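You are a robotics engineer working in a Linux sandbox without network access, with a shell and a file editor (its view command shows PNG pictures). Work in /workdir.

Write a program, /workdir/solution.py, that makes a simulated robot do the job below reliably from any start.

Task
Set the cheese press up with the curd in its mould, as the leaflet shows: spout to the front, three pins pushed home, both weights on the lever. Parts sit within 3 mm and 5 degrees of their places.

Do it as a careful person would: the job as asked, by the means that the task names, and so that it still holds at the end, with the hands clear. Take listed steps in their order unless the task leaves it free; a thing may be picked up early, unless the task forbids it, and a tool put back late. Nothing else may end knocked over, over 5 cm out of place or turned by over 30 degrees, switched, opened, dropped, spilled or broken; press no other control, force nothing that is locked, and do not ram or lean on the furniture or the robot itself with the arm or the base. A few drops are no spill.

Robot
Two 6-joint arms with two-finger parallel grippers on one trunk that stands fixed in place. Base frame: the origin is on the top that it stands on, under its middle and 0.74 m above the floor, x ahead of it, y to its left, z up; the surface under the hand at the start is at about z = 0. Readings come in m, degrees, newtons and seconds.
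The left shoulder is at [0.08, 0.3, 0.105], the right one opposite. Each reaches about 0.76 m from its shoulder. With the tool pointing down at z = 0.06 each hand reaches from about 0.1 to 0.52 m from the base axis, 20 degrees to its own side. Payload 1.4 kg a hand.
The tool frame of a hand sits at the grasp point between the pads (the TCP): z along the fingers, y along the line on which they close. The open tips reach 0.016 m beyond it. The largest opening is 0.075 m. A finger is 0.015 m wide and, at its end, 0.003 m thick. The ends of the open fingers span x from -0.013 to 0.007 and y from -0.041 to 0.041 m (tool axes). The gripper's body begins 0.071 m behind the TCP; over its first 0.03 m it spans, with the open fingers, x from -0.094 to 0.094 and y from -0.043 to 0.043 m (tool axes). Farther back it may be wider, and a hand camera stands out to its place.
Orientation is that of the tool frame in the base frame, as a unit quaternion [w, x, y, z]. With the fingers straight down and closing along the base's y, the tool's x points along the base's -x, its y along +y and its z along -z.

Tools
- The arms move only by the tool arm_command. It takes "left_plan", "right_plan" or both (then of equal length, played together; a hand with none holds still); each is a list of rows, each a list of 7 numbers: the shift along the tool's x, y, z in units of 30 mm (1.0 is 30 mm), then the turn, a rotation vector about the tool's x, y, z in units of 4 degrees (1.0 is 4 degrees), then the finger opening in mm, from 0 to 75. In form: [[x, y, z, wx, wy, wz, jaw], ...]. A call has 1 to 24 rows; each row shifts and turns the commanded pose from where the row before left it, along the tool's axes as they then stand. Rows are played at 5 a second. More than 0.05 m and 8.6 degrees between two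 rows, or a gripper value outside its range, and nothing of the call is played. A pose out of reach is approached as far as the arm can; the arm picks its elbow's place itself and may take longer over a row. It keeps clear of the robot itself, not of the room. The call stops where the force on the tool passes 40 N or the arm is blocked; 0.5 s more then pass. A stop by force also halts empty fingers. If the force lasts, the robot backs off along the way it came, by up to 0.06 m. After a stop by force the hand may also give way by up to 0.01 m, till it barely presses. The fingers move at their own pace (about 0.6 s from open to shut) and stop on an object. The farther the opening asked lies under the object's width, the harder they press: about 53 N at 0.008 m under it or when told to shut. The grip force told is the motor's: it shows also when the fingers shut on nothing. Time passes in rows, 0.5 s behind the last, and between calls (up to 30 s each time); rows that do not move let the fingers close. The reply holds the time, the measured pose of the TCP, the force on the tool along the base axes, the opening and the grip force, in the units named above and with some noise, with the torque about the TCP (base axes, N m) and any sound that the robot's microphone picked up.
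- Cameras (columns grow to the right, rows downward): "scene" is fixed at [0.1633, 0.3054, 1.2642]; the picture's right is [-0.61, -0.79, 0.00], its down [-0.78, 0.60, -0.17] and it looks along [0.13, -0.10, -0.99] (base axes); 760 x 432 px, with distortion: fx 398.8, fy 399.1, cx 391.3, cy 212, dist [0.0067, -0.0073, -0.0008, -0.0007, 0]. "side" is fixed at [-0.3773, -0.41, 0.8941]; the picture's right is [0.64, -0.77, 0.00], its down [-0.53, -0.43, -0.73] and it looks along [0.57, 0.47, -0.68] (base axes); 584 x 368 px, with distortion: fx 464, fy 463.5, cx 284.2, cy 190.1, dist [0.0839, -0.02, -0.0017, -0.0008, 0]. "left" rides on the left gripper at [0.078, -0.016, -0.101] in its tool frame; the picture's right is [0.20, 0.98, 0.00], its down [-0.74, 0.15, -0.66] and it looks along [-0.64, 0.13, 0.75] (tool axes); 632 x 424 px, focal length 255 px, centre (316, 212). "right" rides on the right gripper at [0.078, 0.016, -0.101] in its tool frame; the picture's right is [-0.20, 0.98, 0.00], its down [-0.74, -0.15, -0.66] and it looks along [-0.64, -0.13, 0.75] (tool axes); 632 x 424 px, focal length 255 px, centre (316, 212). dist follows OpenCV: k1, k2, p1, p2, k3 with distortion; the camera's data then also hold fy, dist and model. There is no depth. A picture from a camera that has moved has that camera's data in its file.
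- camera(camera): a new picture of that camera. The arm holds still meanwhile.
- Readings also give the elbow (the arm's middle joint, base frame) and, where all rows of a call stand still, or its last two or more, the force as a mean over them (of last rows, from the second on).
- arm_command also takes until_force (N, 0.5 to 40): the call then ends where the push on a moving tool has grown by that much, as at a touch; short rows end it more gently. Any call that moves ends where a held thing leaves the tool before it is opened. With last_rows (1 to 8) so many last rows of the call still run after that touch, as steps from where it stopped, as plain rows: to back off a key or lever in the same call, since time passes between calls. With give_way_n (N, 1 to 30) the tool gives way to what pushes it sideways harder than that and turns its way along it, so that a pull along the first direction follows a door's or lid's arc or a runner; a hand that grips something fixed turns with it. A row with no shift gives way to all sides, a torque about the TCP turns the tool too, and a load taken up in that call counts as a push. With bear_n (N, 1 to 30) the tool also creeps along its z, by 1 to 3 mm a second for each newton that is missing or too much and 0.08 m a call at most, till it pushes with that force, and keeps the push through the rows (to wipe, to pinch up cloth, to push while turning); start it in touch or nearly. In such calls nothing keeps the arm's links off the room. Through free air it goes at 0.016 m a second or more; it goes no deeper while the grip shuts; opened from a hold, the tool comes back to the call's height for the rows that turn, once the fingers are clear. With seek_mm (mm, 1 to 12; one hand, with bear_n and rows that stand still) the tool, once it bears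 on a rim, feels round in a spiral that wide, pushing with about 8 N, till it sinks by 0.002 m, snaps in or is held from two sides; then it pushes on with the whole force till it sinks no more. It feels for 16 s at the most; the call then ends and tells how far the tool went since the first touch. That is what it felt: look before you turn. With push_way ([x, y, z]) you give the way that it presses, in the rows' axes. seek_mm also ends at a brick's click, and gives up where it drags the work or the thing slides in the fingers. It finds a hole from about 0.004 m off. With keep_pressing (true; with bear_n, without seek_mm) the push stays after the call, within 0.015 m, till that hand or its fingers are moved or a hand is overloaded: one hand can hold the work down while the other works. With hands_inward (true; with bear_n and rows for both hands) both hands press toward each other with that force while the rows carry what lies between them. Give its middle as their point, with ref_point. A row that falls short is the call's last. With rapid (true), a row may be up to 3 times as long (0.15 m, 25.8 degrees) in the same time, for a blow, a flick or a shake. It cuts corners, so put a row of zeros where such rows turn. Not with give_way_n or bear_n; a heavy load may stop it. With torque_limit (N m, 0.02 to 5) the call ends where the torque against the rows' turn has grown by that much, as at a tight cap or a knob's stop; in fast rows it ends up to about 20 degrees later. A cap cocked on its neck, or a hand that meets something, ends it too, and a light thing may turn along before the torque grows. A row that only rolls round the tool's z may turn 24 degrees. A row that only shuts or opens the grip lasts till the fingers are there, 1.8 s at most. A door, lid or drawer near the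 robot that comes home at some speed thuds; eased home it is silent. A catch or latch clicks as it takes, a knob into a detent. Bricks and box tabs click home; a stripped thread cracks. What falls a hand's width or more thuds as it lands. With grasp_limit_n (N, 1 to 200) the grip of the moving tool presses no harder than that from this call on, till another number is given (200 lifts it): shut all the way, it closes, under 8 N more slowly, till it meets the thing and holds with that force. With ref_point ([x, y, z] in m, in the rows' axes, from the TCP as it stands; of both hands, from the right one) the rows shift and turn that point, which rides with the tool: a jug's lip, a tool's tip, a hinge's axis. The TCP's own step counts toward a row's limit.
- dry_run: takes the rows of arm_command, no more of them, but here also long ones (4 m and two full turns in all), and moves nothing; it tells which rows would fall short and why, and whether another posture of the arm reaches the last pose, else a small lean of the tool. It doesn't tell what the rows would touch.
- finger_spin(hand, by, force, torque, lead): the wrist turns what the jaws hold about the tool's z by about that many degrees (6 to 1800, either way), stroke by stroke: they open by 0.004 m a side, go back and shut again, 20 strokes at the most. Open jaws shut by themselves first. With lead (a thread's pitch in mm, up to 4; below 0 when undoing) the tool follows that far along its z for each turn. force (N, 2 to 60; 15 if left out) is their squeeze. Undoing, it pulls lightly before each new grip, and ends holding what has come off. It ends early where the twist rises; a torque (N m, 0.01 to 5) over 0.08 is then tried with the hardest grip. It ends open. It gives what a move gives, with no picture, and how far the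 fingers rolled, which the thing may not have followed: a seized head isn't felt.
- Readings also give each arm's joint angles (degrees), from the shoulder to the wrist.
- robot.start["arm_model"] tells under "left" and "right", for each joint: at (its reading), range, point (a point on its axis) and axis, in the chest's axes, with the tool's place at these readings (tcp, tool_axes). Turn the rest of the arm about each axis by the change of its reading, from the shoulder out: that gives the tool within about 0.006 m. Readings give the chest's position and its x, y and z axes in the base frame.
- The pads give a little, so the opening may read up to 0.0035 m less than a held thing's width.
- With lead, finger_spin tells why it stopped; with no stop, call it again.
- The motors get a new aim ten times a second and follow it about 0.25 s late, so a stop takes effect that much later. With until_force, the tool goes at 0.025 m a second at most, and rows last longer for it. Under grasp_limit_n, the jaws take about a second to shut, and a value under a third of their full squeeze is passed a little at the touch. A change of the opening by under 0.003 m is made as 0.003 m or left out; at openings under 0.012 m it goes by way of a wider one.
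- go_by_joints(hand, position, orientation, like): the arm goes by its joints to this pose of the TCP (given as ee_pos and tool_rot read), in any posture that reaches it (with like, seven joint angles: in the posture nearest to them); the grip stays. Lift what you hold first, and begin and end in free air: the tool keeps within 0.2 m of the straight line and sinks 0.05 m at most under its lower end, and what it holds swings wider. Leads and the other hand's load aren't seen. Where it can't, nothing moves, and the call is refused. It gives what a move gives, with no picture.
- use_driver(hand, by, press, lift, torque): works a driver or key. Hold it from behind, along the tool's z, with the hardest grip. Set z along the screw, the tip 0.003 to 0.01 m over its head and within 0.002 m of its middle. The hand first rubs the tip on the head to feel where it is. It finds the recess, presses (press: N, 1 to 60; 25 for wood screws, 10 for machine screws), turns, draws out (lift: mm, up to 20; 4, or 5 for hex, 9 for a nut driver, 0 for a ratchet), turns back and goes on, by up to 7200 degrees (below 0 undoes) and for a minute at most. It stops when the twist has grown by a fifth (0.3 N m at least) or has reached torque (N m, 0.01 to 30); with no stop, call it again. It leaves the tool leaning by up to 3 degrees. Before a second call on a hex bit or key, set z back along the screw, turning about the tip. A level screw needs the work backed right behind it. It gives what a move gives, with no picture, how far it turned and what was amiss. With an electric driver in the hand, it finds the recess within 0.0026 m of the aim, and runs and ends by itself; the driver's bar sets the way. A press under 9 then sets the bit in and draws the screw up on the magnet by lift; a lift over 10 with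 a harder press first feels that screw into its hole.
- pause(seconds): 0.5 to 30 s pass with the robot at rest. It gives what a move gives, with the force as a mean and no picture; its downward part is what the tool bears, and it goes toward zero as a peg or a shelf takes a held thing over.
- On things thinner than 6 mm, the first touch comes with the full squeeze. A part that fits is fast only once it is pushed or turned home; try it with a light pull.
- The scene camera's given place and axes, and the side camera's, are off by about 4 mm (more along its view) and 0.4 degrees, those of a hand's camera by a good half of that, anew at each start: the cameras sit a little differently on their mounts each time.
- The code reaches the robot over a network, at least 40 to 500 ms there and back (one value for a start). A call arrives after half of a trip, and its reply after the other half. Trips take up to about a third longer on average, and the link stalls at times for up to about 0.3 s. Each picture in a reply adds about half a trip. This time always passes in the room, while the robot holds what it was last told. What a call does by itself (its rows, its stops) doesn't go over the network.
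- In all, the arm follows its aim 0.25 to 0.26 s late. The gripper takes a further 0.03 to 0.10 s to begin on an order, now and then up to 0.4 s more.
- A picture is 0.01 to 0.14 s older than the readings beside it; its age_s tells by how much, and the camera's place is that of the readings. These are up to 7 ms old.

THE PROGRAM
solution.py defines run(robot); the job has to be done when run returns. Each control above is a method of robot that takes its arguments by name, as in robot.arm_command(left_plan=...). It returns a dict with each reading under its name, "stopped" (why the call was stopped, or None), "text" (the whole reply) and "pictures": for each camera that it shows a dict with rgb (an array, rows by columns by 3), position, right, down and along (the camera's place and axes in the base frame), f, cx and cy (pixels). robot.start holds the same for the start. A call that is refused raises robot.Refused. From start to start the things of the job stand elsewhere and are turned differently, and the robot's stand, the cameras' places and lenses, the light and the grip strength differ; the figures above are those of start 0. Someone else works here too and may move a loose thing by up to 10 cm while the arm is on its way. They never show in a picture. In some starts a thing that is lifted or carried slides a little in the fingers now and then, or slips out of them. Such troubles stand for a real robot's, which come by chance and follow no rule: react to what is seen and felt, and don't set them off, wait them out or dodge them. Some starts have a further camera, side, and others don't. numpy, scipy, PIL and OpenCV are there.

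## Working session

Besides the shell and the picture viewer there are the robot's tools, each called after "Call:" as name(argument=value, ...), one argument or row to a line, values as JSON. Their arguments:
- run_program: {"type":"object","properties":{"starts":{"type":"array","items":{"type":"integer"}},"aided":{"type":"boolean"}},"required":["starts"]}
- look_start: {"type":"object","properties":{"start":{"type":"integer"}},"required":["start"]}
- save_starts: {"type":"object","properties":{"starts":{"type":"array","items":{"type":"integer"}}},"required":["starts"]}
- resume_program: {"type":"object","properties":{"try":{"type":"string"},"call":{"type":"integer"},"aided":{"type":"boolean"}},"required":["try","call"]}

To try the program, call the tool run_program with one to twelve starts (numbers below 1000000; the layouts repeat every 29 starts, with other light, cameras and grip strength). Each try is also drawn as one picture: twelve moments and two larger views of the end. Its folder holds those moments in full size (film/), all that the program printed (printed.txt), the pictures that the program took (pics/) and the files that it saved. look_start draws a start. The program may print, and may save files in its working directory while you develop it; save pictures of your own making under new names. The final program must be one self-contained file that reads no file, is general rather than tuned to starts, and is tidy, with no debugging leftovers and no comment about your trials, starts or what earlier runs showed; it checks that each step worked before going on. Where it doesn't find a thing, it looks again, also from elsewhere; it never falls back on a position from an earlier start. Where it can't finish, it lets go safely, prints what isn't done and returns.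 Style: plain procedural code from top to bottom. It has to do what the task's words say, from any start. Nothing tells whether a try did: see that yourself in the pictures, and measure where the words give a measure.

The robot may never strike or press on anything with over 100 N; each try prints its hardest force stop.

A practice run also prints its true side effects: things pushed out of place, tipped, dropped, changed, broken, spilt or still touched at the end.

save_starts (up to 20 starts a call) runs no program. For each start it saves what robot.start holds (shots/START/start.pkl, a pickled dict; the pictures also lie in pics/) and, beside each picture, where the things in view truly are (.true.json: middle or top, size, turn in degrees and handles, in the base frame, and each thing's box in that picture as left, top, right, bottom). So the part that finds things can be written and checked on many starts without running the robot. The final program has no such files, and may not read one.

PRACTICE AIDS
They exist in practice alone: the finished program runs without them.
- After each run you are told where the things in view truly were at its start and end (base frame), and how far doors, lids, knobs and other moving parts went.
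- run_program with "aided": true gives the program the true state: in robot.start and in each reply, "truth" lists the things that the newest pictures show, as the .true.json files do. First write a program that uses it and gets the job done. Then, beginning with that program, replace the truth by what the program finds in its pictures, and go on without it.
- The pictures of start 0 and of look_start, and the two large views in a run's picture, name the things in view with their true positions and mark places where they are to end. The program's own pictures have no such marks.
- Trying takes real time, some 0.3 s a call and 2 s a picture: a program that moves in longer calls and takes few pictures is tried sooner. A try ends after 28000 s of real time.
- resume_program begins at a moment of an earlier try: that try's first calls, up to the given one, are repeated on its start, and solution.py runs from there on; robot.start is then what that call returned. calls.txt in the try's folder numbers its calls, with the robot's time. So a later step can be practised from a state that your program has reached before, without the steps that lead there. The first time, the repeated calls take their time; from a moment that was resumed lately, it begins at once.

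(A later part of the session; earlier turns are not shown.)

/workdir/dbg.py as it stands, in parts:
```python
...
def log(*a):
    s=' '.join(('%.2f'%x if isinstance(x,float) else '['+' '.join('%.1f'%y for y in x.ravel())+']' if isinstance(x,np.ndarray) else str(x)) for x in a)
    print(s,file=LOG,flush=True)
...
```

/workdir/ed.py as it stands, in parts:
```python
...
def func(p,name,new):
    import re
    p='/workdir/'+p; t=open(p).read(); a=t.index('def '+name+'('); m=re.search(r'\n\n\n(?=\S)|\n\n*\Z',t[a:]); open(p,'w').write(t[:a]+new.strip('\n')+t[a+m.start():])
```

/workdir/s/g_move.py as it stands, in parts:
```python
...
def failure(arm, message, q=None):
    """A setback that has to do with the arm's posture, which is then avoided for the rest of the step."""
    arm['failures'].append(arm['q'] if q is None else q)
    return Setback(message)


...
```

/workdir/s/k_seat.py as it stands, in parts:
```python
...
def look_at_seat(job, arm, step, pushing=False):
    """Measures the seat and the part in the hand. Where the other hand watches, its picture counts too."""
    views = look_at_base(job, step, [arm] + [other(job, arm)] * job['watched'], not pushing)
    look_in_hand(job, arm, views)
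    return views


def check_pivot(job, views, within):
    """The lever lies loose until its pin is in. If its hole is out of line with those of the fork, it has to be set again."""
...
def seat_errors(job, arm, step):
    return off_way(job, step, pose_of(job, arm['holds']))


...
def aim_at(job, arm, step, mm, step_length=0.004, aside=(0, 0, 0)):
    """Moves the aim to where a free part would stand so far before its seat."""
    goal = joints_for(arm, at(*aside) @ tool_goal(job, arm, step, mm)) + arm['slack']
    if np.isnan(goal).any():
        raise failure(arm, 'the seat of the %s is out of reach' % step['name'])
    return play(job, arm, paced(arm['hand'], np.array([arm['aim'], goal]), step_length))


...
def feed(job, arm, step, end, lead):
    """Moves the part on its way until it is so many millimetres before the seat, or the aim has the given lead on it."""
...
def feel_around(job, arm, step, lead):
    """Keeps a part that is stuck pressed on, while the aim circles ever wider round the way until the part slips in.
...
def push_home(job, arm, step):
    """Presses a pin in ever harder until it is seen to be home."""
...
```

```bash
cd /workdir && cat s/f_plan.py s/g_move.py
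```

```text
# ---------------------------------------------------------------- keeping clear of things

FINGER_BALLS = MM * np.array([(x, r + splay, z, r) for z, r, splay, far, n in (
    (14.5, 1.5, 0, -6, 3), (8, 2, 0, -11, 3), (1, 2.4, 0, -16, 3), (-7, 2.9, 0, -22, 4), (-16, 3.7, 0, -30, 4), (-26, 5.8, 0, -40, 4),
    (-38, 8, 1, -52, 4), (-50, 10, 2, -66, 4), (-62, 11, 2, -90, 5)) for x in np.linspace(7 - r, far + r, n)])
PLATE_BALLS = MM * np.array([(x, y, -81, 11) for x in np.linspace(-84, -4, 5) for y in (-33, -11, 11, 33) if abs(y) > 20 or x in (-84, -4)])
LINK_BALLS = ((1, (0, 0, 0.12), (0, 0, 0.264), 3, 0.05), (2, (0.04, 0, 0.05), (0.245, 0, 0.06), 7, 0.039), (3, (0, 0, -0.036), (0.03, 0, -0.05), 2, 0.045),
              (3, (0.072, 0, -0.072), (0.072, 0, -0.072), 1, 0.042), (6, (-0.044, 0, -0.11), (-0.044, 0, -0.2), 4, 0.036))
LINK_BOXES = ((0, (-65, 65, -60, 60, -105, 55)), (1, (-45, 45, -50, 50, 0, 305)), (2, (0, 280, -38, 38, 10, 100)), (3, (-30, 105, -38, 38, -110, 30)),
              (6, (0, 104, -34, 34, -130, -94)))
TRUNK = join(block(-48, 48, -48, 48, 0, 100, 48), shifted(block(-18, 18, -18, 18, 60, 900, 18), at(52, 0, 0) @ ry(-23.5)))['blocks']
FINGERS, LINKS, FAR = 2 * len(FINGER_BALLS), sum(n for *_, n, _ in LINK_BALLS), 0.04


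def shoulder_blocks(y, height):
    return join(block(20, 100, y - 120, y + 120, 0, 72), block(0, 120, y - 60, y + 60, 0, height, 60))['blocks']


def arm_balls(arm, q, jaw, load=None, F=None):
    """Centres and radii of balls that cover the arm, fingers first, for each set of joint readings."""
    F, s = F or true_frames(arm, q), SIDE[arm['hand']]
    gap = np.zeros(q.shape[:-1] + (1, 3))
    gap[..., 0, 1] = jaw * MM / 2
    finger = FINGER_BALLS[:, :3] + gap
    camera = MM * np.array([(86, -16 * s, -110, 19)] + [(x, -0.2 * x * s, -112, 8) for x in (0, 16, 32, 48, 62)])
    rigid = np.vstack([PLATE_BALLS, camera] + ([] if load is None else [load]))
    P = [place(F[6], finger), place(F[6], finger * (1, -1, 1)), place(F[6], rigid[:, :3])]
    P += [place(F[k], np.linspace(a, b, n)) for k, a, b, n, _ in LINK_BALLS]
    return np.concatenate(P, -2), np.concatenate([FINGER_BALLS[:, 3]] * 2 + [rigid[:, 3]] + [[r] * n for *_, n, r in LINK_BALLS])


def distances(P, r, blocks):
    """How far each ball is from the nearest block, up to FAR."""
    flat = P.reshape(-1, 3)
    radii = np.broadcast_to(r, P.shape[:-1]).ravel()
    reach = radii + FAR
    out = np.full(len(flat), FAR)
    for B, half, corner in blocks:
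        extent = np.abs(B[:3, :3]) @ half
        near = np.flatnonzero(np.abs(flat[:, 1] - B[1, 3]) < extent[1] + reach)
        near = near[(np.abs(flat[near] - B[:3, 3]) < extent + reach[near, None]).all(1)]
        Q = np.abs((flat[near] - B[:3, 3]) @ B[:3, :3]) - half + (corner, corner, 0)
        side = np.hypot(np.maximum(Q[:, 0], 0), np.maximum(Q[:, 1], 0)) + np.minimum(Q[:, :2].max(1), 0) - corner
        d = np.hypot(np.maximum(side, 0), np.maximum(Q[:, 2], 0)) + np.minimum(np.maximum(side, Q[:, 2]), 0)
        out[near] = np.minimum(out[near], d - radii[near])
    return out.reshape(P.shape[:-1])


def body_gaps(arm, q, jaw, load):
    """How far each ball of the arm is from the robot itself. The robot judges that by its readings, so this does too."""
    F = link_frames(arm['hand'], q)
    P, r = arm_balls(arm, q, jaw, load, F)
    y, hand = 300 * SIDE[arm['hand']], np.r_[:len(r) - LINKS, len(r) - 5:len(r)]
    d, upper = distances(P, r, TRUNK + shoulder_blocks(-y, 400)), place(inv(F[1]), P[..., hand, :])
    upper[..., 2] -= np.clip(upper[..., 2], -0.03, 0.264)
    own = np.minimum(distances(P[..., hand, :], r[hand], shoulder_blocks(y, 165)), np.linalg.norm(upper, axis=-1) - 44 * MM - r[hand])
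    d[..., hand] = np.minimum(d[..., hand], own)
    return d


def ball_gaps(arm, q, jaw, blocks, load=None):
    """How far each ball of the arm is from the blocks, the table and the robot itself. The fingertips are given some grace."""
    P, r = arm_balls(arm, q, jaw, load)
    d = np.minimum(distances(P, r, blocks), P[..., 2] - r) + np.maximum(9 * MM - 1.4 * r, 0) * (np.arange(len(r)) < FINGERS)
    return np.minimum(d, body_gaps(arm, q, jaw, load))


def clearance(arm, q, jaw, blocks, load=None):
    return ball_gaps(arm, q, jaw, blocks, load).min(-1)


def obstacles(job, without=()):
    blocks = list(job['fixtures'])
    for thing in job['things']:
        if thing['T'] is not None and thing['state'] != 'held' and not any(thing is other for other in without):
            blocks += [(thing['T'] @ B, half, r) for B, half, r in KINDS[thing['kind']]['shape']['blocks']]
    return blocks


def ease(arm, T, jaw, blocks):
    """How easily the arm takes paths of tool poses: 1 is ample, below 0 is not at all. Postures in which it has failed count less."""
    q = joints_for(arm, T)
    reach = np.minimum(joint_room(q).min(-1) / 10, 1)
    room, able = np.zeros(reach.shape), reach > 0
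    if able.any():
        room[able] = np.minimum((clearance(arm, q[able], np.broadcast_to(jaw, able.shape)[able][:, None], blocks + arm['mate']).min(-1) - 3 * MM) / (12 * MM), 1)
    twist = np.nan_to_num(((q[..., 0, 4] - 90) / 250) ** 2 + (q[..., 0, 5] / 400) ** 2)
    trust = np.prod([1 - 0.75 * np.exp(-(np.abs(np.nan_to_num(q) - failed).max(-1).min(-1) / 22) ** 2) for failed in arm['failures']], 0)
    return np.where(able & (room > 0), trust * (0.6 * np.minimum(reach, room) + 0.2 * (reach + room) * (1 - twist)), -1)


def other(job, arm):
    return job['arms']['right' if arm['hand'] == 'left' else 'left']


def arm_blocks(arm):
    """Blocks that cover an arm and what it holds."""
    P, r = arm_balls(arm, arm['q'], arm['gap'])
    finger = np.array([1, 14, 22, 26, 30, 33])
    some = np.r_[finger, finger + FINGERS // 2, FINGERS + np.array([0, 3, 6, 7, 10, 13]), len(r) - LINKS - 6, len(r) - LINKS - 3, len(r) - LINKS:len(r)]
    blocks = [(pose(P[i]), np.full(3, r[i] + 18 * MM), r[i] + 18 * MM) for i in some]
    if arm['holds']:
        blocks += [(tool(arm) @ arm['grip'] @ B, half, corner) for B, half, corner in KINDS[arm['holds']['kind']]['shape']['blocks']]
    return blocks


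def carried(arm):
    """Balls of the held thing in the tool frame."""
    if not arm['holds']:
        return None
    balls = KINDS[arm['holds']['kind']]['balls']
    return np.c_[place(arm['grip'], balls[:, :3]), balls[:, 3]]


def gentle(arm):
    """Whether the arm holds something soft, and so only lightly."""
    return bool(arm['holds']) and KINDS[arm['holds']['kind']]['squeeze'] < 10


def surroundings(job, arm):
    """The arm's opening, what it has to keep clear of, and its load."""
    return arm['gap'] if arm['holds'] else max(arm['gap'], arm['jaw']), obstacles(job) + arm_blocks(other(job, arm)), carried(arm)


def way_check(job, arm, ends, margin):
    """A function that tells what share of a straight move of the joints is free. Only what is tight at an end may be tight near it."""
    around = surroundings(job, arm)
    at_ends = ball_gaps(arm, ends, *around)
    axis, least = (arm['grip'][:3, 2], np.cos(np.radians(18))) if gentle(arm) else (-UP, np.cos(np.radians(65)))
    least = min(least, (true_frames(arm, ends)[6][:, 2, :3] @ axis).min() - 0.05)
    radius = min(0.08, wrist_radius(ends).min() - 0.005)

    def free(a, b):
        q = np.linspace(a, b, int(np.abs((b - a) * (1, 1, 1, 0.6, 0.6, 0.6)).max() / 1.5) + 2)
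        away = np.abs((q[:, None] - ends) * (1, 1, 1, 0.6, 0.6, 0.3)).max(2)[..., None]
        needed = np.minimum((np.minimum(at_ends, 0.6 * margin) - 2 * MM + 0.04 * margin * away).min(1), margin)
        good = (ball_gaps(arm, q, *around) >= needed).all(1) & (true_frames(arm, q)[6][:, 2, :3] @ axis >= least) & (wrist_radius(q) >= radius)
        return 1.0 if good.all() else max(np.argmin(good) - 2, 0) / len(q)
    return free


def waypoints(arm, ends, rng):
    """Random joint readings between the ends, first near the straight way and then ever farther from it, mostly above it."""
    A, B = true_frames(arm, ends)[6]
    for i in range(300):
        s, spread = np.clip(rng.uniform(-0.3, 1.3), 0, 1), rng.uniform(0.1, 1) * min(0.4 + i / 30, 1)
        swerve = spread * rng.normal(size=6) * (0.09, 0.09, 0.04, 0.1, 0.1, 0.5) + (0, 0, rng.uniform(0, min(0.04 + i / 250, 0.3)), 0, 0, 0)
        q = joints_for(arm, nudged(nudged(A, s * offset(B, A)), swerve))
        if i % 3 == 2 or joint_room(q[None])[0] < 2:
            q = ends[0] + s * (ends[1] - ends[0]) + 45 * spread * (rng.normal(size=6) * 0.7 - (0, 0.5, 0.2, 0, 0, 0))
        yield np.clip(q, LOWEST + (2, 2, 32, 2, 22, 2), HIGHEST - 2)


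def search_way(arm, ends, free, rng):
    """Grows a tree of free moves from either end until the two meet, then cuts the corners."""
    trees = [[[ends[0]]], [[ends[1]]]]
    for i, aim in enumerate(waypoints(arm, ends, rng)):
        grown = []
        for tree in trees[::1 if i % 2 else -1]:
            branch = min(tree, key=lambda b: np.abs(b[-1] - aim).sum())
            share = free(branch[-1], aim)
            if share > 0:
                aim = branch[-1] + share * (aim - branch[-1])
                tree.append(branch + [aim])
                grown.append(share)
        if len(grown) == 2 and grown[1] == 1:
            break
    else:
        return None
    path = trees[0][-1] + trees[1][-1][-2::-1]
    for _ in range(25):
        i, j = np.sort(rng.integers(0, len(path) - 1, 2))
        a, b = (path[k] + rng.uniform() * (path[k + 1] - path[k]) for k in (i, j))
        if i < j and free(a, b) == 1:
            path = path[:i + 1] + [a, b] + path[j + 1:]


def route(job, arm, goal, margin):
    """Joint readings that lead to the goal with this margin, or None. A load takes the shortest and lowest of several ways."""
    ends, rng = np.array([arm['q'], goal]), np.random.default_rng(1)
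    if clearance(arm, ends[1:], *surroundings(job, arm))[0] < -8 * MM:
        return None
    free = way_check(job, arm, ends, margin)
    if free(*ends) == 1:
        return ends
    paths = [search_way(arm, ends, free, rng)]
    if paths[0] is None or not arm['holds']:
        return paths[0]
    paths += [search_way(arm, ends, free, rng) for _ in range(4)]
    tools = [(link_frames(arm['hand'], path)[6][:, :3, 3], path) for path in paths if path is not None]
    return min(tools, key=lambda t: np.linalg.norm(np.diff(t[0], axis=0), axis=1).sum() + 2 * t[0][:, 2].max())[1]


# ---------------------------------------------------------------- moving

class Setback(Exception):
    """A step did not go as meant; the message says how."""


def failure(arm, message, q=None):
    """A setback that has to do with the arm's posture, which is then avoided for the rest of the step."""
    arm['failures'].append(arm['q'] if q is None else q)
    return Setback(message)


def read_pose(reply, hand):
    w, x, y, z = reply[hand + '_tool_rot']
    return pose(reply[hand + '_ee_pos'], Rotation.from_quat([x, y, z, w]).as_matrix())


def note(job, reply):
    for hand, arm in job['arms'].items():
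        arm['q'] = solve_joints(hand, read_pose(reply, hand))
        arm['gap'] = reply[hand + '_finger_gap'] / MM
        arm['force'] = np.array(reply[hand + '_contact_force'])
    job['sound'] = reply.get('sound')
    if 'click' in reply.get('text', '') or 'thud' in reply.get('text', ''): log('SOUND', reply['text'][-150:])
    return reply


def new_arm(start, hand):
    view, T = make_view(start['pictures'][hand]), read_pose(start, hand)
    given = inv(T) @ view['T']
    return {'hand': hand, 'lens': view, 'given mount': given, 'mount': given, 'cal': CAL_MEAN.copy(), 'spread': np.diag(CAL_SIGMA ** 2),
            'shift': np.eye(4), 'sights': [], 'failures': [], 'aim': solve_joints(hand, T), 'jaw': 75.0, 'holds': None, 'grip': None}


def play(job, arm, aims, **options):
    """Moves the motors' aim through these joint angles, one to a row."""
    hand = arm['hand']
    for i in range(0, len(aims), 24):
        T = link_frames(hand, np.vstack([arm['aim'], aims[i:i + 24]]))[6]
        steps = inv(T[:-1]) @ T[1:]
        rows = np.c_[steps[:, :3, 3] / 0.03, np.degrees(rotvec(steps)) / 4, np.full(len(steps), arm['jaw'])]
        reply = note(job, job['robot'].arm_command(**{hand + '_plan': rows.tolist()}, **options))
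        if 'out of reach' in reply['text']:
            reply = dict(reply, stopped=reply['stopped'] or 'out of reach')
        arm['aim'] = arm['q'] if reply['stopped'] else aims[i:i + 24][-1]
        if reply['stopped']:
            break
    return reply


def paced(hand, path, step):
    """Rows along a path of joint angles, each moving the tool by about one step at most, gently at both ends."""
    q = np.vstack([np.linspace(a, b, 20, endpoint=False) for a, b in zip(path, path[1:])] + [path[-1]])
    T = link_frames(hand, q)[6]
    steps = inv(T[:-1]) @ T[1:]
    effort = np.maximum(np.linalg.norm(steps[:, :3, 3], axis=1), np.linalg.norm(rotvec(steps), axis=1) * 0.3)
    s = np.r_[0, np.cumsum(effort + 1e-9)]
    pace = np.r_[0.4, np.ones(int(s[-1] / step)), 0.5, 0.2]
    marks = np.cumsum(pace) / pace.sum() * s[-1]
    return np.stack([np.interp(marks, s, q[:, j]) for j in range(6)], -1)


def travel(job, arm, goal):
    """Goes to these joint readings by a free way. Tight stretches are taken slowly and in pieces, each from the readings."""
    for margin in (28 * MM, 20 * MM, 13 * MM, 8 * MM):
        path = route(job, arm, goal, margin)
        if path is not None:
            break
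    else:
        raise failure(arm, 'no free way for the %s arm' % arm['hand'], goal)
    rows = paced(arm['hand'], path, 0.012)
    tight = clearance(arm, rows, *surroundings(job, arm)) < 21 * MM
    log('travel', arm['hand'], margin * 1e3, len(path), len(rows), tight.sum())
    while len(rows):
        n = 4 if tight[:3].any() else np.argmax(np.r_[tight, True, True][1:]) + 1
        n = len(rows) if len(rows) < n + 3 else n
        arm['aim'] = arm['q']
        reply = play(job, arm, paced(arm['hand'], np.vstack([arm['q'], rows[:n]]), 0.014 if tight[:3].any() or gentle(arm) else 0.03))
        if reply['stopped']:
            raise failure(arm, 'the %s arm was stopped: %s' % (arm['hand'], reply['stopped']), goal)
        if np.abs(arm['q'] - rows[n - 1]).max() > 8:
            raise failure(arm, 'the %s arm has not kept to its way' % arm['hand'], goal)
        rows, tight = rows[n:], tight[n:]
    arm['shift'] = np.eye(4)


def line_to(arm, T):
    now = tool(arm)
    q = joints_for(arm, np.array([nudged(now, offset(T, now) * s) for s in np.linspace(0, 1, 7)]))
    if joint_room(q).min() < -1.5:
        raise failure(arm, 'out of the %s arm\'s reach' % arm['hand'])
    return q


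def glide(job, arm, T, step=0.015, **options):
    """Moves the tool straight to T."""
    q = line_to(arm, T)
    return play(job, arm, paced(arm['hand'], q + arm['aim'] - q[0], step), **options)


def set_jaw(job, arm, mm, **options):
    arm['jaw'] = float(np.clip(mm, 0, 75))
    return play(job, arm, np.array([arm['aim']] * 2), **options)


# ---------------------------------------------------------------- looking with the hand cameras

def arm_solids(arm, whole=True):
    """What an arm hides from a camera: its fingers and gripper and, for any camera but its own, all the rest."""
    F = true_frames(arm, arm['q'])
    parts = [(6, finger_shape(arm['gap']))] + whole * [(k, box(*size, ANY)) for k, size in LINK_BOXES]
    return [planes @ inv(F[k]) for k, form in parts for planes in form['solids']]


def placed(job, arm, view):
    view.update(T=tool(arm) @ mount(arm), arms=arm_solids(arm, False) + arm_solids(other(job, arm)))
    return view


def hand_view(job, arm):
    view = make_view(job['robot'].camera(camera=arm['hand'])['pictures'][arm['hand']])
    arm['q'] = solve_joints(arm['hand'], view['T'] @ inv(arm['given mount']))
    return placed(job, arm, view)


def seat_camera(arm, view):
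    """Corrects the camera's place on the gripper by where the fingers show."""
    view = dict(view, T=arm['given mount'], arms=[])
    fit = align([view], finger_shape(arm['gap']), [], view['T'][:3, 3], loose(2.2, 0.22), (16, 7, 4, 3))
    if fit['share'] > 0.8:
        arm['mount'] = inv(fit['move']) @ arm['given mount']
    return fit['share'] > 0.8


def pose_of(job, thing):
    return next((tool(arm) @ arm['grip'] for arm in job['arms'].values() if arm['holds'] is thing), thing['T'])


def shape_of(job, thing):
    form = KINDS[thing['kind']]['shape']
    for arm in job['arms'].values():
        if arm['holds'] is thing and thing['kind'] == 'curd':
            form = squashed(form, arm['grip'][1, :3], min(arm['gap'] / arm['width'], 1))
    return shifted(form, pose_of(job, thing))


def solids(job, without):
    return [planes for thing in job['things'] if thing is not without and thing['T'] is not None for planes in shape_of(job, thing)['solids']]


def sight(job, arm, view, least=0.6, lasting=True):
    """Calibrates the arm by how the press shows in its picture; while the arm pushes, only for the moment."""
    about, press = tool(arm)[:3, 3], job['press']
    _, J = camera_slopes(arm, arm['q'], about)
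    basis = np.linalg.cholesky(J @ arm['spread'] @ J.T + loose(0.8, 0.2) ** 2)
    doubt = 255 * (np.linalg.norm(basis[3:]) + np.linalg.norm(basis[:3]) / 0.2)
    reaches = (50, 20, 8, 4, 3) if doubt > 10 else (16, 7, 4, 3) if doubt > 4.5 else (7, 4, 3)
    fit = align([view], shape_of(job, press), solids(job, press), about, basis, reaches)
    if fit['share'] < 0.75:
        wider = align([view], shape_of(job, press), solids(job, press), about, 2.5 * basis, (reaches[0] + 12,) + reaches)
        fit, basis = (wider, 2.5 * basis) if wider['share'] > fit['share'] + 0.08 else (fit, basis)
    log('sight', arm['hand'], fit['share'], fit['count'], doubt, offset(fit['move'] @ pose(about), pose(about)) * SHOW)
    if fit['share'] < least or fit['count'] < 40:
        return False
    seen = inv(fit['move']) @ view['T']
    if lasting:
        arm['sights'].append((arm['q'], seen, about, inv(basis).T @ (fit['info'] - np.eye(6)) @ inv(basis) / 3))
        recalibrate(arm)
    arm['shift'] = seen @ inv(tool(arm) @ mount(arm)) @ arm['shift']
    placed(job, arm, view)
    return True


def viewpoints(job, arm, spots, nearest, farthest, avoid=()):
    """Joint readings, well above the table, from which the hand's camera has most of these spots in view: first squarely, then askance."""
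    rng, found = np.random.default_rng(0), []
    blocks = obstacles(job) + arm_blocks(other(job, arm)) + block(-2000, 2000, -2000, 2000, 0, 70)['blocks'] + list(avoid)
    for rolled, panned, lowered, margin in ((70, 18, -8, 33 * MM), (130, 44, 8, 28 * MM), (130, 44, 8, 28 * MM)):
        bearing, slant, roll, pan, tilt, distance = rng.uniform((0, 92, -rolled, -panned, -33, nearest), (360, 165, rolled, panned, lowered, farthest), (30000, 6)).T
        camera = pose(spots.mean(0)) @ rz(bearing) @ rx(slant) @ pose(np.outer(distance, -UP)) @ rz(roll) @ ry(pan) @ rx(tilt)
        q = joints_for(arm, camera @ inv(mount(arm)))
        Y = np.einsum('nmi,nij->nmj', spots - camera[:, None, :3, 3], camera[:, :3, :3])
        shown = (np.abs(Y[..., 0]) < 1.1 * Y[..., 2]) & (Y[..., 1] > -0.75 * Y[..., 2]) & (Y[..., 1] < 0.2 * Y[..., 2])
        q = q[(joint_room(q) > 5) & (shown.mean(1) > 0.6) & np.all([np.abs(q - failed).max(1) > 15 for failed in arm['failures']], 0)][:2000]
        found += list(q[clearance(arm, q, 75, blocks) > margin])
        if len(found) > 100:
            break
    return np.reshape(found, (-1, 6))


def insight(view, form, blockers, about):
    """What a look from this view would tell of a shape's pose near a point. Distance along the view is never seen well."""
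    e = visible_edges(view, view['T'], form, blockers + view['arms'])
    J, ray = np.c_[e['slope'], np.cross(e['X'] - about, e['slope'])] @ loose(1.5, 1.2), np.r_[unit(about - view['T'][:3, 3]), 0, 0, 0]
    return inv(inv(J.T @ J / 3 + 1e-3 * np.eye(6)) + np.outer(ray, ray))


def view_from(job, arm, step, thing, avoid=()):
    """Takes the hand to where its camera best adds to what the other one shows of a part and its seat. Tells whether it got there."""
    spot, rated, mate = meeting_point(step, pose_of(job, thing)), [], other(job, arm)
    q = viewpoints(job, arm, spot[None], 0.12, 0.4, avoid)[:120]
    forms = [(shape_of(job, subject), solids(job, subject)) for subject in (thing, job['parts'].get(step['onto'], job['press']))]
    known = [np.eye(6) + 0.3 * insight(placed(job, mate, dict(mate['lens'])), *form, spot) * bool(mate['holds']) for form in forms]
    matters = np.r_[1.4 - 0.8 * np.abs(step['way']) + (3 * (step['kind'] == 'lever'), 0, 0), 0.8, 0.8, 0.8 + 3 * (step['kind'] == 'tray')]
    for joints in q:
        view = placed(job, dict(arm, q=joints), dict(arm['lens']))
        doubts = sum(np.diag(inv(before + insight(view, *form, spot))) for form, before in zip(forms, known))
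        rated.append(doubts @ matters + np.abs(joints - arm['q']).max() / 600)
    for best in np.argsort(rated)[:4]:
        if route(job, arm, q[best], 20 * MM) is not None:
            log('view from', arm['hand'], len(q), rated[best])
            travel(job, arm, q[best])
            return True
    return False


def calibrate(job, arm):
    """Sights the press from several sides, each time from where the arm is least sure of itself."""
    press = job['press']['T']
    spots = place(press, MM * np.array([(x, y, 20) for x in (-67, 67) for y in (-120, 0, 120)] + [(0, y, z) for y in (POST_Y, -POST_Y) for z in (80, 150)]))
    q, sights = viewpoints(job, arm, spots, 0.17, 0.33), 0
    for _ in range(min(len(q), 12)):
        J = camera_slopes(arm, q, np.tile(place(press, (0, 0, 0.1)), (len(q), 1)))[1] / np.diag(loose(0.7, 0.15))[:, None]
        gain = np.linalg.slogdet(np.eye(6) + J @ arm['spread'] @ np.swapaxes(J, 1, 2))[1]
        best = np.argmax(gain * (sights > 0) - np.abs(q - arm['q']).max(1) / 150)
        travel(job, arm, q[best])
        q = np.delete(q, best, 0)
        view = hand_view(job, arm)
        if arm['mount'] is arm['given mount'] and seat_camera(arm, view):
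            placed(job, arm, view)
        sights += sight(job, arm, view, 0.75)
        if sights == 7:
            break
    if sights < 3:
        raise Setback('the %s hand does not make out the press' % arm['hand'])


def home_in(job, arm, T, within=0.5 * MM, tries=5):
    """Glides to T and corrects what the joints' friction leaves."""
    for _ in range(tries):
        reply = glide(job, arm, T)
        distance, angle = apart(tool(arm), T)
        if reply['stopped'] or (distance < within and angle < within * 600):
            break
    return reply


def sight_part(job, arm, view, part):
    """Corrects the arm for the moment by how a seated part shows in its picture."""
    about = tool(arm)[:3, 3]
    fit = align([view], shape_of(job, part), solids(job, part), about, loose(1.5, 0.15), (5, 3))
    if fit['share'] > 0.5:
        arm['shift'] = inv(fit['move']) @ arm['shift']
        placed(job, arm, view)


def measure(job, thing, views, basis, reaches, about=None, T=None):
    """Fits a thing's pose to the views, from where it was last seen or from T; gives the fit and that pose."""
    now = pose_of(job, thing)
    T = now if T is None else T
    fit = align(views, shifted(shape_of(job, thing), T @ inv(now)), solids(job, thing), T[:3, 3] if about is None else about, basis, reaches)
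    if thing['kind'] != 'tray':
        return dict(fit, whole=True), fit['move'] @ T
    seen, T = turn_to_spout(job, thing, views, fit['move'] @ T @ rz(-np.degrees(rotvec(fit['move']) @ T[:3, 2])))
    return dict(fit, whole=seen), T


def turn_to_spout(job, tray, views, T):
    """The tray is round but for its spout. Tells whether that shows, and turns the tray's pose until it fits too.
    The farther it would have to turn, the more clearly the spout must show."""
    blockers, found = solids(job, tray) + shifted(drum(56, 0, 18, ANY), T)['solids'], []
    for turn in (0, -5, 5, -10, 10, -16, 16, -22, 22):
        fit = align(views, shifted(SPOUT, T @ rz(turn)), blockers, T[:3, 3], np.radians(4) * np.r_[0, 0, 0, T[:3, 2]][:, None], (16, 7, 4))
        found.append((fit['share'] * min(fit['count'] / 24, 1) - abs(turn) / 400, fit['move'] @ T @ rz(turn)))
        if found[-1][0] > 0.68:
            break
    score, turned = max(found, key=lambda f: f[0])
    seen = score > (0.4 if apart(turned, T)[1] < 2.5 else 0.56)
    return seen, turned if seen else T
```

```bash
cd /workdir && cat s/h_find.py
```

```text
# ---------------------------------------------------------------- finding things

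def colour_maps(view):
    """For each material, how much each pixel looks like it rather than like the table."""
    if 'maps' not in view:
        lab = view['lab']
        red, yellow = lab[..., 1] / (lab[..., 0] + 16), lab[..., 2] / (lab[..., 0] + 16)
        black = likeness(lab, np.array(BLACK))
        table = soft((-0.24 - yellow) / 0.1) * (1 - black)
        maps = np.array([likeness(lab, np.array(stuff)) * (1 - table) for stuff in range(TABLE)] + [table])
        maps[BLACK] = black * soft((0.1 - red) / 0.06)
        maps[DARK] = np.maximum(soft((45 - lab[..., 0]) / 10) * soft((red - 0.06) / 0.06), 0.7 * black)
        maps[CREAM] *= soft((yellow + 0.01) / 0.07) * soft((0.05 - np.abs(red + 0.03)) / 0.04)
        maps[METAL] = maps[PALE] * soft((0.1 - yellow) / 0.07)
        maps[PALE] *= soft((0.03 - yellow) / 0.07)
        view['maps'] = maps
    return view['maps']


def only_news(view, first):
    """A fixed camera's view in which all that still looks as in its first picture counts as table."""
    new = soft((np.linalg.norm((view['lab'] - first) * (0.5, 1, 1), axis=2) - 8) / 6)
    maps = colour_maps(view) * new
    maps[TABLE] = np.maximum(colour_maps(view)[TABLE], 1 - new)
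    return dict(view, maps=maps)


def colour_at(view, stuff, X):
    u, v = np.moveaxis(np.rint(pixels(view, place(inv(view['T']), X))).astype(int), -1, 0)
    inside = (u >= 0) & (u < view['size'][0]) & (v >= 0) & (v < view['size'][1])
    return colour_maps(view)[stuff, v * inside, u * inside] * inside


def outline_merits(view, E, T, blur=1.0):
    """For a shape's edge points at the poses T: which are outline, how far the picture shows the material inside
    and the table outside of them, and the rays to the outside."""
    eye = view['T'][:3, 3]
    own_eye = place(inv(T), eye)[..., None, :]
    X, out, outline, _ = contour(E, own_eye)
    gap = out * np.maximum(1.4 * np.linalg.norm(X - own_eye, axis=-1, keepdims=True) / view['f'][0], 1.5 * MM)
    inner, outer, stuff = place(T, X - gap), place(T, X + (1 + blur) * gap), E[:, 14].astype(int)
    around = colour_at(view, TABLE, place(T, X + out * 18 * MM))
    beside = np.maximum(colour_at(view, TABLE, outer), (0.3 + 0.6 * around) * (1 - colour_at(view, stuff, outer)))
    return outline, colour_at(view, stuff, inner) * beside, outer - eye


def outline_score(view, form, T, blockers, depth=1.4):
    """How well the picture shows a shape at T, from 0 to 1, and which of its edge points stand out against the table.
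    Points do not count where a blocker is in front of them or, up to the given share of their distance, behind them."""
    counted, merit, rays = outline_merits(view, form['edges'], T)
    eye = view['T'][:3, 3]
    counted &= ~hidden(eye, eye + 1.4 * rays, shifted(form, T)['solids'])
    shown = counted & ~hidden(eye, eye + depth * rays, blockers)
    return merit[shown].sum() / max(shown.sum(), 0.45 * counted.sum(), 1), counted


def overlap(sort, T, rival):
    blocks = [(rival['T'] @ B, half, corner) for B, half, corner in KINDS[rival['kind']]['shape']['blocks']]
    return np.mean(distances(place(T, KINDS[sort]['balls'][:, :3]), 0.0, blocks) < -1 * MM) > 0.15


def hiding(job, thing, view):
    """What may hide a thing on the table: the arms and the other things, those on the press with some margin."""
    high = [planes - (0, 0, 0, 12 * MM) for part in job['parts'].values() if part is not thing for planes in shape_of(job, part)['solids']]
    return view['arms'] + solids(job, thing) + high


def lying(job, thing, view, T):
    """Fits a thing that lies on the table near T to the picture; gives its score and pose."""
    form, blockers = KINDS[thing['kind']]['shape'], solids(job, thing)
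    fit = align([view], shifted(form, T), blockers, T[:3, 3], loose((6, 6, 0.5), (0.05, 0.05, 4)), (7, 4, 3))
    T = fit['move'] @ T
    if any(rival is not thing and rival['T'] is not None and rival['state'] != 'held' and overlap(thing['kind'], T, rival) for rival in job['things']):
        return 0.0, T
    if any(sort == thing['kind'] and apart(T, ghost)[0] < 0.02 and T[2, :3] @ ghost[2, :3] > 0.9 for sort, ghost in job['ghosts']):
        return 0.0, T
    score = max(outline_score(view, form, T, hiding(job, thing, view), depth)[0] for depth in (1.4, 0.99)[:1 + thing['upset']])
    return score * (0.4 + 0.6 * fit['share']), T


FLAT = np.zeros((400, 600))


def ground_map(job, thing):
    """The height of what a thing that has fallen may lie on, in cells of 3 mm."""
    cells = np.moveaxis(np.mgrid[-100:300, -300:300, 0:1], 0, -1)[:, :, 0] * 3 * MM
    heights = FLAT
    for B, half, corner in obstacles(job, [thing]) * thing['upset']:
        top = B[2, 3] + np.abs(B[2, :3]) @ half
        if top < 0.065:
            heights = np.maximum(heights, top * (distances(cells + B[2, 3] * UP, 0.0, [(B, half, corner)]) < 0))
    return heights


def ground_at(heights, X):
    i, j = np.moveaxis(np.clip(np.rint(X[..., :2] / (3 * MM)).astype(int) + (100, 300), 0, (399, 599)), -1, 0)
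    return heights[i, j]


def let_down(sort, T, heights):
    """The poses T, raised or lowered until the things touch the ground."""
    E = KINDS[sort]['shape']['edges']
    E = E[::len(E) // 120 + 1]
    X, under = place(T, E[:, :3]), E[:, 12] * np.sqrt(np.maximum(1 - (T[:, 2, :3] @ E[:, 3:6].T) ** 2, 0))
    return pose(np.outer((ground_at(heights, X) + under - X[..., 2]).max(1), UP)) @ T


def settled(sort, T, heights):
    """How things at the poses T come to lie where the ground is uneven: on top of it, and tipped as far as that lowers their middle."""
    if not heights.any():
        return T
    balls, lowered, T = KINDS[sort]['balls'], let_down(sort, T, heights), T.copy()
    middle, propped = np.average(balls[:, :3], 0, balls[:, 3] ** 3), lowered[:, 2, 3] > T[:, 2, 3] + 2 * MM
    P = lowered[propped]
    for tilt in (rz(bearing) @ rx(step) @ rz(-bearing) for step in (16, 12, 6, 3, 1.5) for bearing in range(0, 360, 45)):
        centre = pose(place(P, middle))
        tried = let_down(sort, centre @ tilt @ inv(centre) @ P, heights)
        lower = place(tried, middle)[:, 2] < centre[:, 2, 3] - 0.2 * MM
        P[lower] = tried[lower]
    T[propped] = P
    return T


def drawn_poses(job, thing, rest, view, heights, rng):
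    """Random poses of a thing on the table that put some part of it on a pixel of its colour."""
    K, eye, fixed = KINDS[thing['kind']], view['T'][:3, 3], thing['state'] == 'fixed'
    inner = rng.choice(place(rest, K['balls'][:, :3]), 400000)
    ground = np.c_[rng.uniform((-0.05, -0.85), (0.78, 0.85), (len(inner), 2)), np.zeros(len(inner))]
    X = ground + np.outer(inner[:, 2] + ground_at(heights, ground), UP)
    like = colour_at(view, np.bincount(K['shape']['edges'][:, 14].astype(int)).argmax(), X)
    keep = np.flatnonzero(like > 0.4)[:30000]
    keep = keep[~hidden(eye, X[keep], hiding(job, thing, view))]
    chance = like[keep] ** 2 * (0.1 + np.mean([colour_at(view, TABLE, X[keep] + 0.035 * way) for way in circle(8)], 0))
    keep = rng.choice(keep, 5000 if thing['upset'] else 14000, p=chance / chance.sum()) if len(keep) else keep
    return pose(ground[keep]) @ rz(rng.uniform(-1, 1, len(keep)) * (25 if fixed else 180)) @ pose(-inner[keep] * (1, 1, 0)) @ rest


def best_pose(job, thing, rest, view):
    """The score and pose with which a picture best shows a thing lying this way. The best of many drawn poses are bred for some rounds."""
    form, heights, rng = KINDS[thing['kind']]['shape'], ground_map(job, thing), np.random.default_rng(0)
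    T = drawn_poses(job, thing, rest, view, heights, rng)
    if not len(T):
        return 0.0, None
    often = sum(outline_score(view, form, drawn, [])[1] * 1.0 for drawn in T[:12]) ** 2
    if thing['kind'] == 'plunger' and rest[2, 2] == 1 and view['T'][2, 2] < -0.9:
        often *= form['edges'][:, 2] > 0.058
    E = rng.choice(form['edges'], 80, p=often / often.sum())
    for blur in (3, 2.2, 1.6, 1.2, 0.9, 0.7):
        rated = [outline_merits(view, E, settled(thing['kind'], T[i:i + 2000], heights), blur) for i in range(0, len(T), 2000)]
        T = T[np.argsort(np.concatenate([-np.sum(outline * merit, 1) / (outline.sum(1) + 3) for outline, merit, _ in rated]))]
        best = T[np.sort(np.unique(T[:, :2, 3] // 0.03 @ (1, 100), return_index=True)[1])[:24]]
        T = np.repeat(best, 50, 0)
        centre, n = pose(T[:, :3, 3]), len(T)
        turn = rng.normal(size=n) * blur * rng.choice((0.7, 2, 8), n)
        T = np.vstack([best, pose(rng.normal(size=(n, 3)) * (3, 3, 0) * blur * MM * rng.choice((0.5, 1, 3), (n, 1))) @ centre @ rz(turn) @ inv(centre) @ T])
    score, T = max((lying(job, thing, view, T) for T in settled(thing['kind'], best[:7], heights)), key=lambda found: found[0])
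    return best_turn(job, thing, view, score, T)


def search(job, thing, view):
    """Where the picture shows a thing, or None. One that may have been upset is also sought tipped over."""
    found = []
    for rest in KINDS[thing['kind']]['rests']:
        if rest[2, 2] == 1 or thing['upset']:
            score, T = best_pose(job, thing, rest, view)
            found.append((score - 0.05 * (rest[2, 2] < 1), T))
    score, T = max(found, key=lambda f: f[0])
    log('search', thing['kind'], np.array([f[0] for f in found]) * 100, T[:3, 3] * 1e3 if score > 0 else '')
    return T if score > {'press': 0.3, 'leaflet': 0.2, 'weight': 0.62, 'plunger': 0.69 - 0.12 * thing['upset']}.get(thing['kind'], 0.5) else None


def spout_first(view, T, blockers):
    """A tray's pose on the table, turned to where the picture shows its spout."""
    tried = T @ rz(np.arange(0, 360, 4.0))
    outline, merit, _ = outline_merits(view, SPOUT['edges'], tried)
    X = place(tried, SPOUT['edges'][:, :3]).reshape(-1, 3)
    shown = outline & ~hidden(view['T'][:3, 3], X, blockers + shifted(drum(55, 0, 18, ANY), T)['solids']).reshape(outline.shape)
    scores = (merit * shown).sum(1) / np.maximum(shown.sum(1), 0.4 * outline.sum(1))
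    return tried[np.argmax(scores)] if scores.max() > max(0.15, 1.6 * scores[[-1, 0, 1]].max()) else T


def end_for_end(T):
    """The lever's pose with its two ends changed over."""
    return T @ rz(180) if T[2, 2] > 0.5 else T @ at(0, 0, 26) @ rx(180)


def best_turn(job, thing, view, score, T):
    """The tray and the lever look much the same when they are turned round; this tries those turns."""
    if thing['kind'] == 'tray':
        return lying(job, thing, view, spout_first(view, T, []))
    if thing['kind'] == 'lever':
        return max((score, T), lying(job, thing, view, end_for_end(T)), key=lambda found: found[0])
    return score, T


def fixed_view(job, picture):
    """A fixed camera's view, with its place corrected so that it agrees with the others on where the press is."""
    view, press = dict(make_view(picture), arms=[planes for arm in job['arms'].values() for planes in arm_solids(arm)]), job['press']
    if press['T'] is not None:
        fit = align([view], shape_of(job, press), solids(job, press), press['T'][:3, 3], loose((10, 10, 1), (0.05, 0.05, 0.2)), (10, 5, 3))
        if fit['share'] > 0.6 and fit['count'] > 40:
            view['T'] = inv(fit['move']) @ view['T']
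    return view


def on_table(thing):
    """Whether a thing lies on the table or, after a fall, on something low."""
    balls = KINDS[thing['kind']]['balls']
    return bool((place(thing['T'], balls[:, :3])[:, 2] - balls[:, 3]).min() < (0.05 if thing['upset'] else 0.012))


def missing(job):
    return [thing for thing in job['things'] if thing['T'] is None and thing['state'] != 'held']


def survey(job):
    """Checks with the fixed cameras that the loose things are where they were, and looks for those that are not."""
    for name in job['cameras']:
        view = fixed_view(job, job['robot'].camera(camera=name)['pictures'][name])
        for thing in job['things'] * (name == 'scene'):
            if thing['T'] is not None and thing['state'] == 'loose' and on_table(thing):
                balls = place(thing['T'], KINDS[thing['kind']]['balls'][:, :3])
                if not hidden(view['T'][:3, 3], balls, view['arms'] + solids(job, thing)).any() and lying(job, thing, view, thing['T'])[0] < 0.3:
                    log('gone', thing['kind'])
                    thing['T'] = None
        first = job['first pictures'].setdefault(name, view['lab'])
        for thing in missing(job):
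            if thing['upset']:
                thing['T'] = search(job, thing, only_news(view, first))
            if thing['T'] is None and (name == 'scene' or not thing['upset']):
                thing['T'] = search(job, thing, view)
        if all(thing['kind'].endswith('stand') for thing in missing(job)):
            break


def look_around(job, things):
    """Looks for things with the hands' cameras, over one stretch of the table after another, until all are found."""
    for x, y in ((0.15, 0), (0.45, 0), (0.2, 0.25), (0.2, -0.25), (0.5, 0.3), (0.5, -0.3), (0.25, 0.5), (0.25, -0.5)):
        spot, sought = np.array([x, y + job['press']['T'][1, 3], 0]), [thing for thing in things if thing['T'] is None]
        arm = job['arms']['left' if spot[1] > 0 else 'right']
        q = viewpoints(job, arm, spot[None], 0.3, 0.42) if sought and not arm['holds'] else []
        if len(q):
            travel(job, arm, q[np.argmin((true_frames(arm, q)[6] @ mount(arm))[:, 2, 2])])
            view = hand_view(job, arm)
            for thing in sought:
                thing['T'] = search(job, thing, view)
            park(job, arm)


def relocate(job, thing, view):
    """Measures a thing that is about to be taken, and its neighbours, from near by."""
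    basis = loose(2, 2) if not on_table(thing) else loose((7, 7, 4), 4) if thing['upset'] else loose((7, 7, 2), (0.3, 0.3, 4))
    tried = [thing['T']] + [end_for_end(thing['T'])] * (thing['kind'] == 'lever' and on_table(thing))
    fit, T = max((measure(job, thing, [view], basis, (24, 10, 4, 3), T=T) for T in tried), key=lambda found: found[0]['share'])
    if fit['share'] < 0.8:
        around = [measure(job, thing, [view], basis, (24, 10, 4, 3), T=pose(0.013 * way) @ start) for way in circle(6) for start in tried]
        fit, T = max([(fit, T)] + around, key=lambda found: found[0]['share'] * (found[0]['count'] >= 25))
    if fit['share'] < 0.75 and thing['upset']:
        elsewhere = search(job, thing, view)
        if elsewhere is not None:
            fit, T = max((fit, T), measure(job, thing, [view], basis, (10, 4, 3), T=elsewhere), key=lambda found: found[0]['share'])
    if thing['kind'] == 'tray':
        T = turn_to_spout(job, thing, [view], spout_first(view, T, hiding(job, thing, view)))[1]
    log('found', fit['share'], fit['count'], offset(T, thing['T']) * SHOW, verr(thing, T))
    snap(job, view, [(thing, T)])
    if fit['share'] < 0.6 or fit['count'] < 25:
        job['ghosts'].append((thing['kind'], thing['T']))
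        thing['T'] = None
        raise Setback('the %s is not where it was seen' % thing['kind'])
    thing['T'] = T
    for near in job['things']:
        if near is not thing and near['state'] == 'loose' and near['T'] is not None and apart(near['T'], T)[0] < 0.2:
            fit, P = measure(job, near, [view], loose((5, 5, 1), (0.2, 0.2, 3)), (16, 7, 4, 3))
            if fit['share'] > 0.7 and fit['count'] > 40:
                near['T'] = P
```

```bash
cd /workdir && cat ed.py | head -30 && grep -n "class Spy" -A22 dbg.py && cat > /tmp/e.py <<'EOF'
from ed import *
func('k_seat', 'push_home', '''def push_home(job, arm, step):
    """Presses a pin in ever harder until it is seen to be home. One that sticks in the mouth of its hole is drawn out again."""
    for lead, near in ((9, 1.3), (16, 2.5), (24, 2.5), (32, 2.5)):
        if feed(job, arm, step, -3, lead) > 4:
            feel_around(job, arm, step, 0.7 * lead)
            feed(job, arm, step, -3, lead)
        views = look_at_seat(job, arm, step, True)
        depth = seat_errors(job, arm, step)[0]
        log('pushed', lead, depth)
        if depth > 30 and lead > 9:
            setback = failure(arm, 'the %s sticks' % step['name'])
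            aim_at(job, arm, step, step['entries'][0] + 4)
            if step['through']:
                check_pivot(job, views, 1.2)
            raise setback
        if depth < near or np.linalg.norm(arm['force']) > 28:
            return
''')
EOF
```

```text
def sub(p,old,new,n=1):
    p='/workdir/'+p; t=open(p).read(); assert t.count(old)>=1,(p,old[:60]); assert n==0 or t.count(old)==n,(p,t.count(old),old[:60]); open(p,'w').write(t.replace(old,new))
def func(p,name,new):
    import re
    p='/workdir/'+p; t=open(p).read(); a=t.index('def '+name+'('); m=re.search(r'\n\n\n(?=\S)|\n\n*\Z',t[a:]); open(p,'w').write(t[:a]+new.strip('\n')+t[a+m.start():])
22:class Spy:
23-    def __init__(s,r):
24-        s.r=r; s.Refused=r.Refused; s.start=r.start
25-        for h in SIDE: CMD[h]=read_pose(r.start,h)
26-    def __getattr__(s,n):
27-        def f(**k):
28-            CALLS[0]+=1
29-            out=getattr(s.r,n)(**k)
30-            if out.get('truth') and n=='camera': TRUTH['now']=out['truth']
31-            if n=='arm_command':
32-                for h in SIDE:
33-                    if h+'_plan' in k:
34-                        for r in k[h+'_plan']: CMD[h]=CMD[h]@pose(np.array(r[:3])*0.03,Rotation.from_rotvec(np.radians(np.array(r[3:6])*4)).as_matrix())
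35-                        P=read_pose(out,h); d,a=apart(P,CMD[h])
36-                        pickle.dump((CALLS[0],STEP[0],h,len(k[h+'_plan']),solve_joints(h,CMD[h]),solve_joints(h,P),out[h+'_contact_force'],out[h+'_ft_torque'],out['stopped']),open('k.pkl','ab'))
37-                        odd=[l for l in out['text'].split('\n') if ':' not in l[:22]]
38-                        if out['stopped'] or a>9 or 'short' in out['text'] or 'reach' in out['text']: log('ODD call',CALLS[0],h,d*1e3,a,solve_joints(h,P),' '.join(odd)[:260])
39-                        if out['stopped']: CMD[h]=P
40-            return out
41-        return f
42-def strip(job): return {k:v for k,v in job.items() if k not in('robot','arms')}|{'arms':{h:dict(a,lens={k:v for k,v in a['lens'].items() if k not in('lab','rgb','maps')}) for h,a in job['arms'].items()}}
43-def keep(job,step):
44-    STEP[0]=step['name']; log('call',CALLS[0]); pickle.dump((strip(job),CALLS[0],dict(CMD)),open('job_%s.pkl'%step['name'].replace(' ','_'),'wb'))
```

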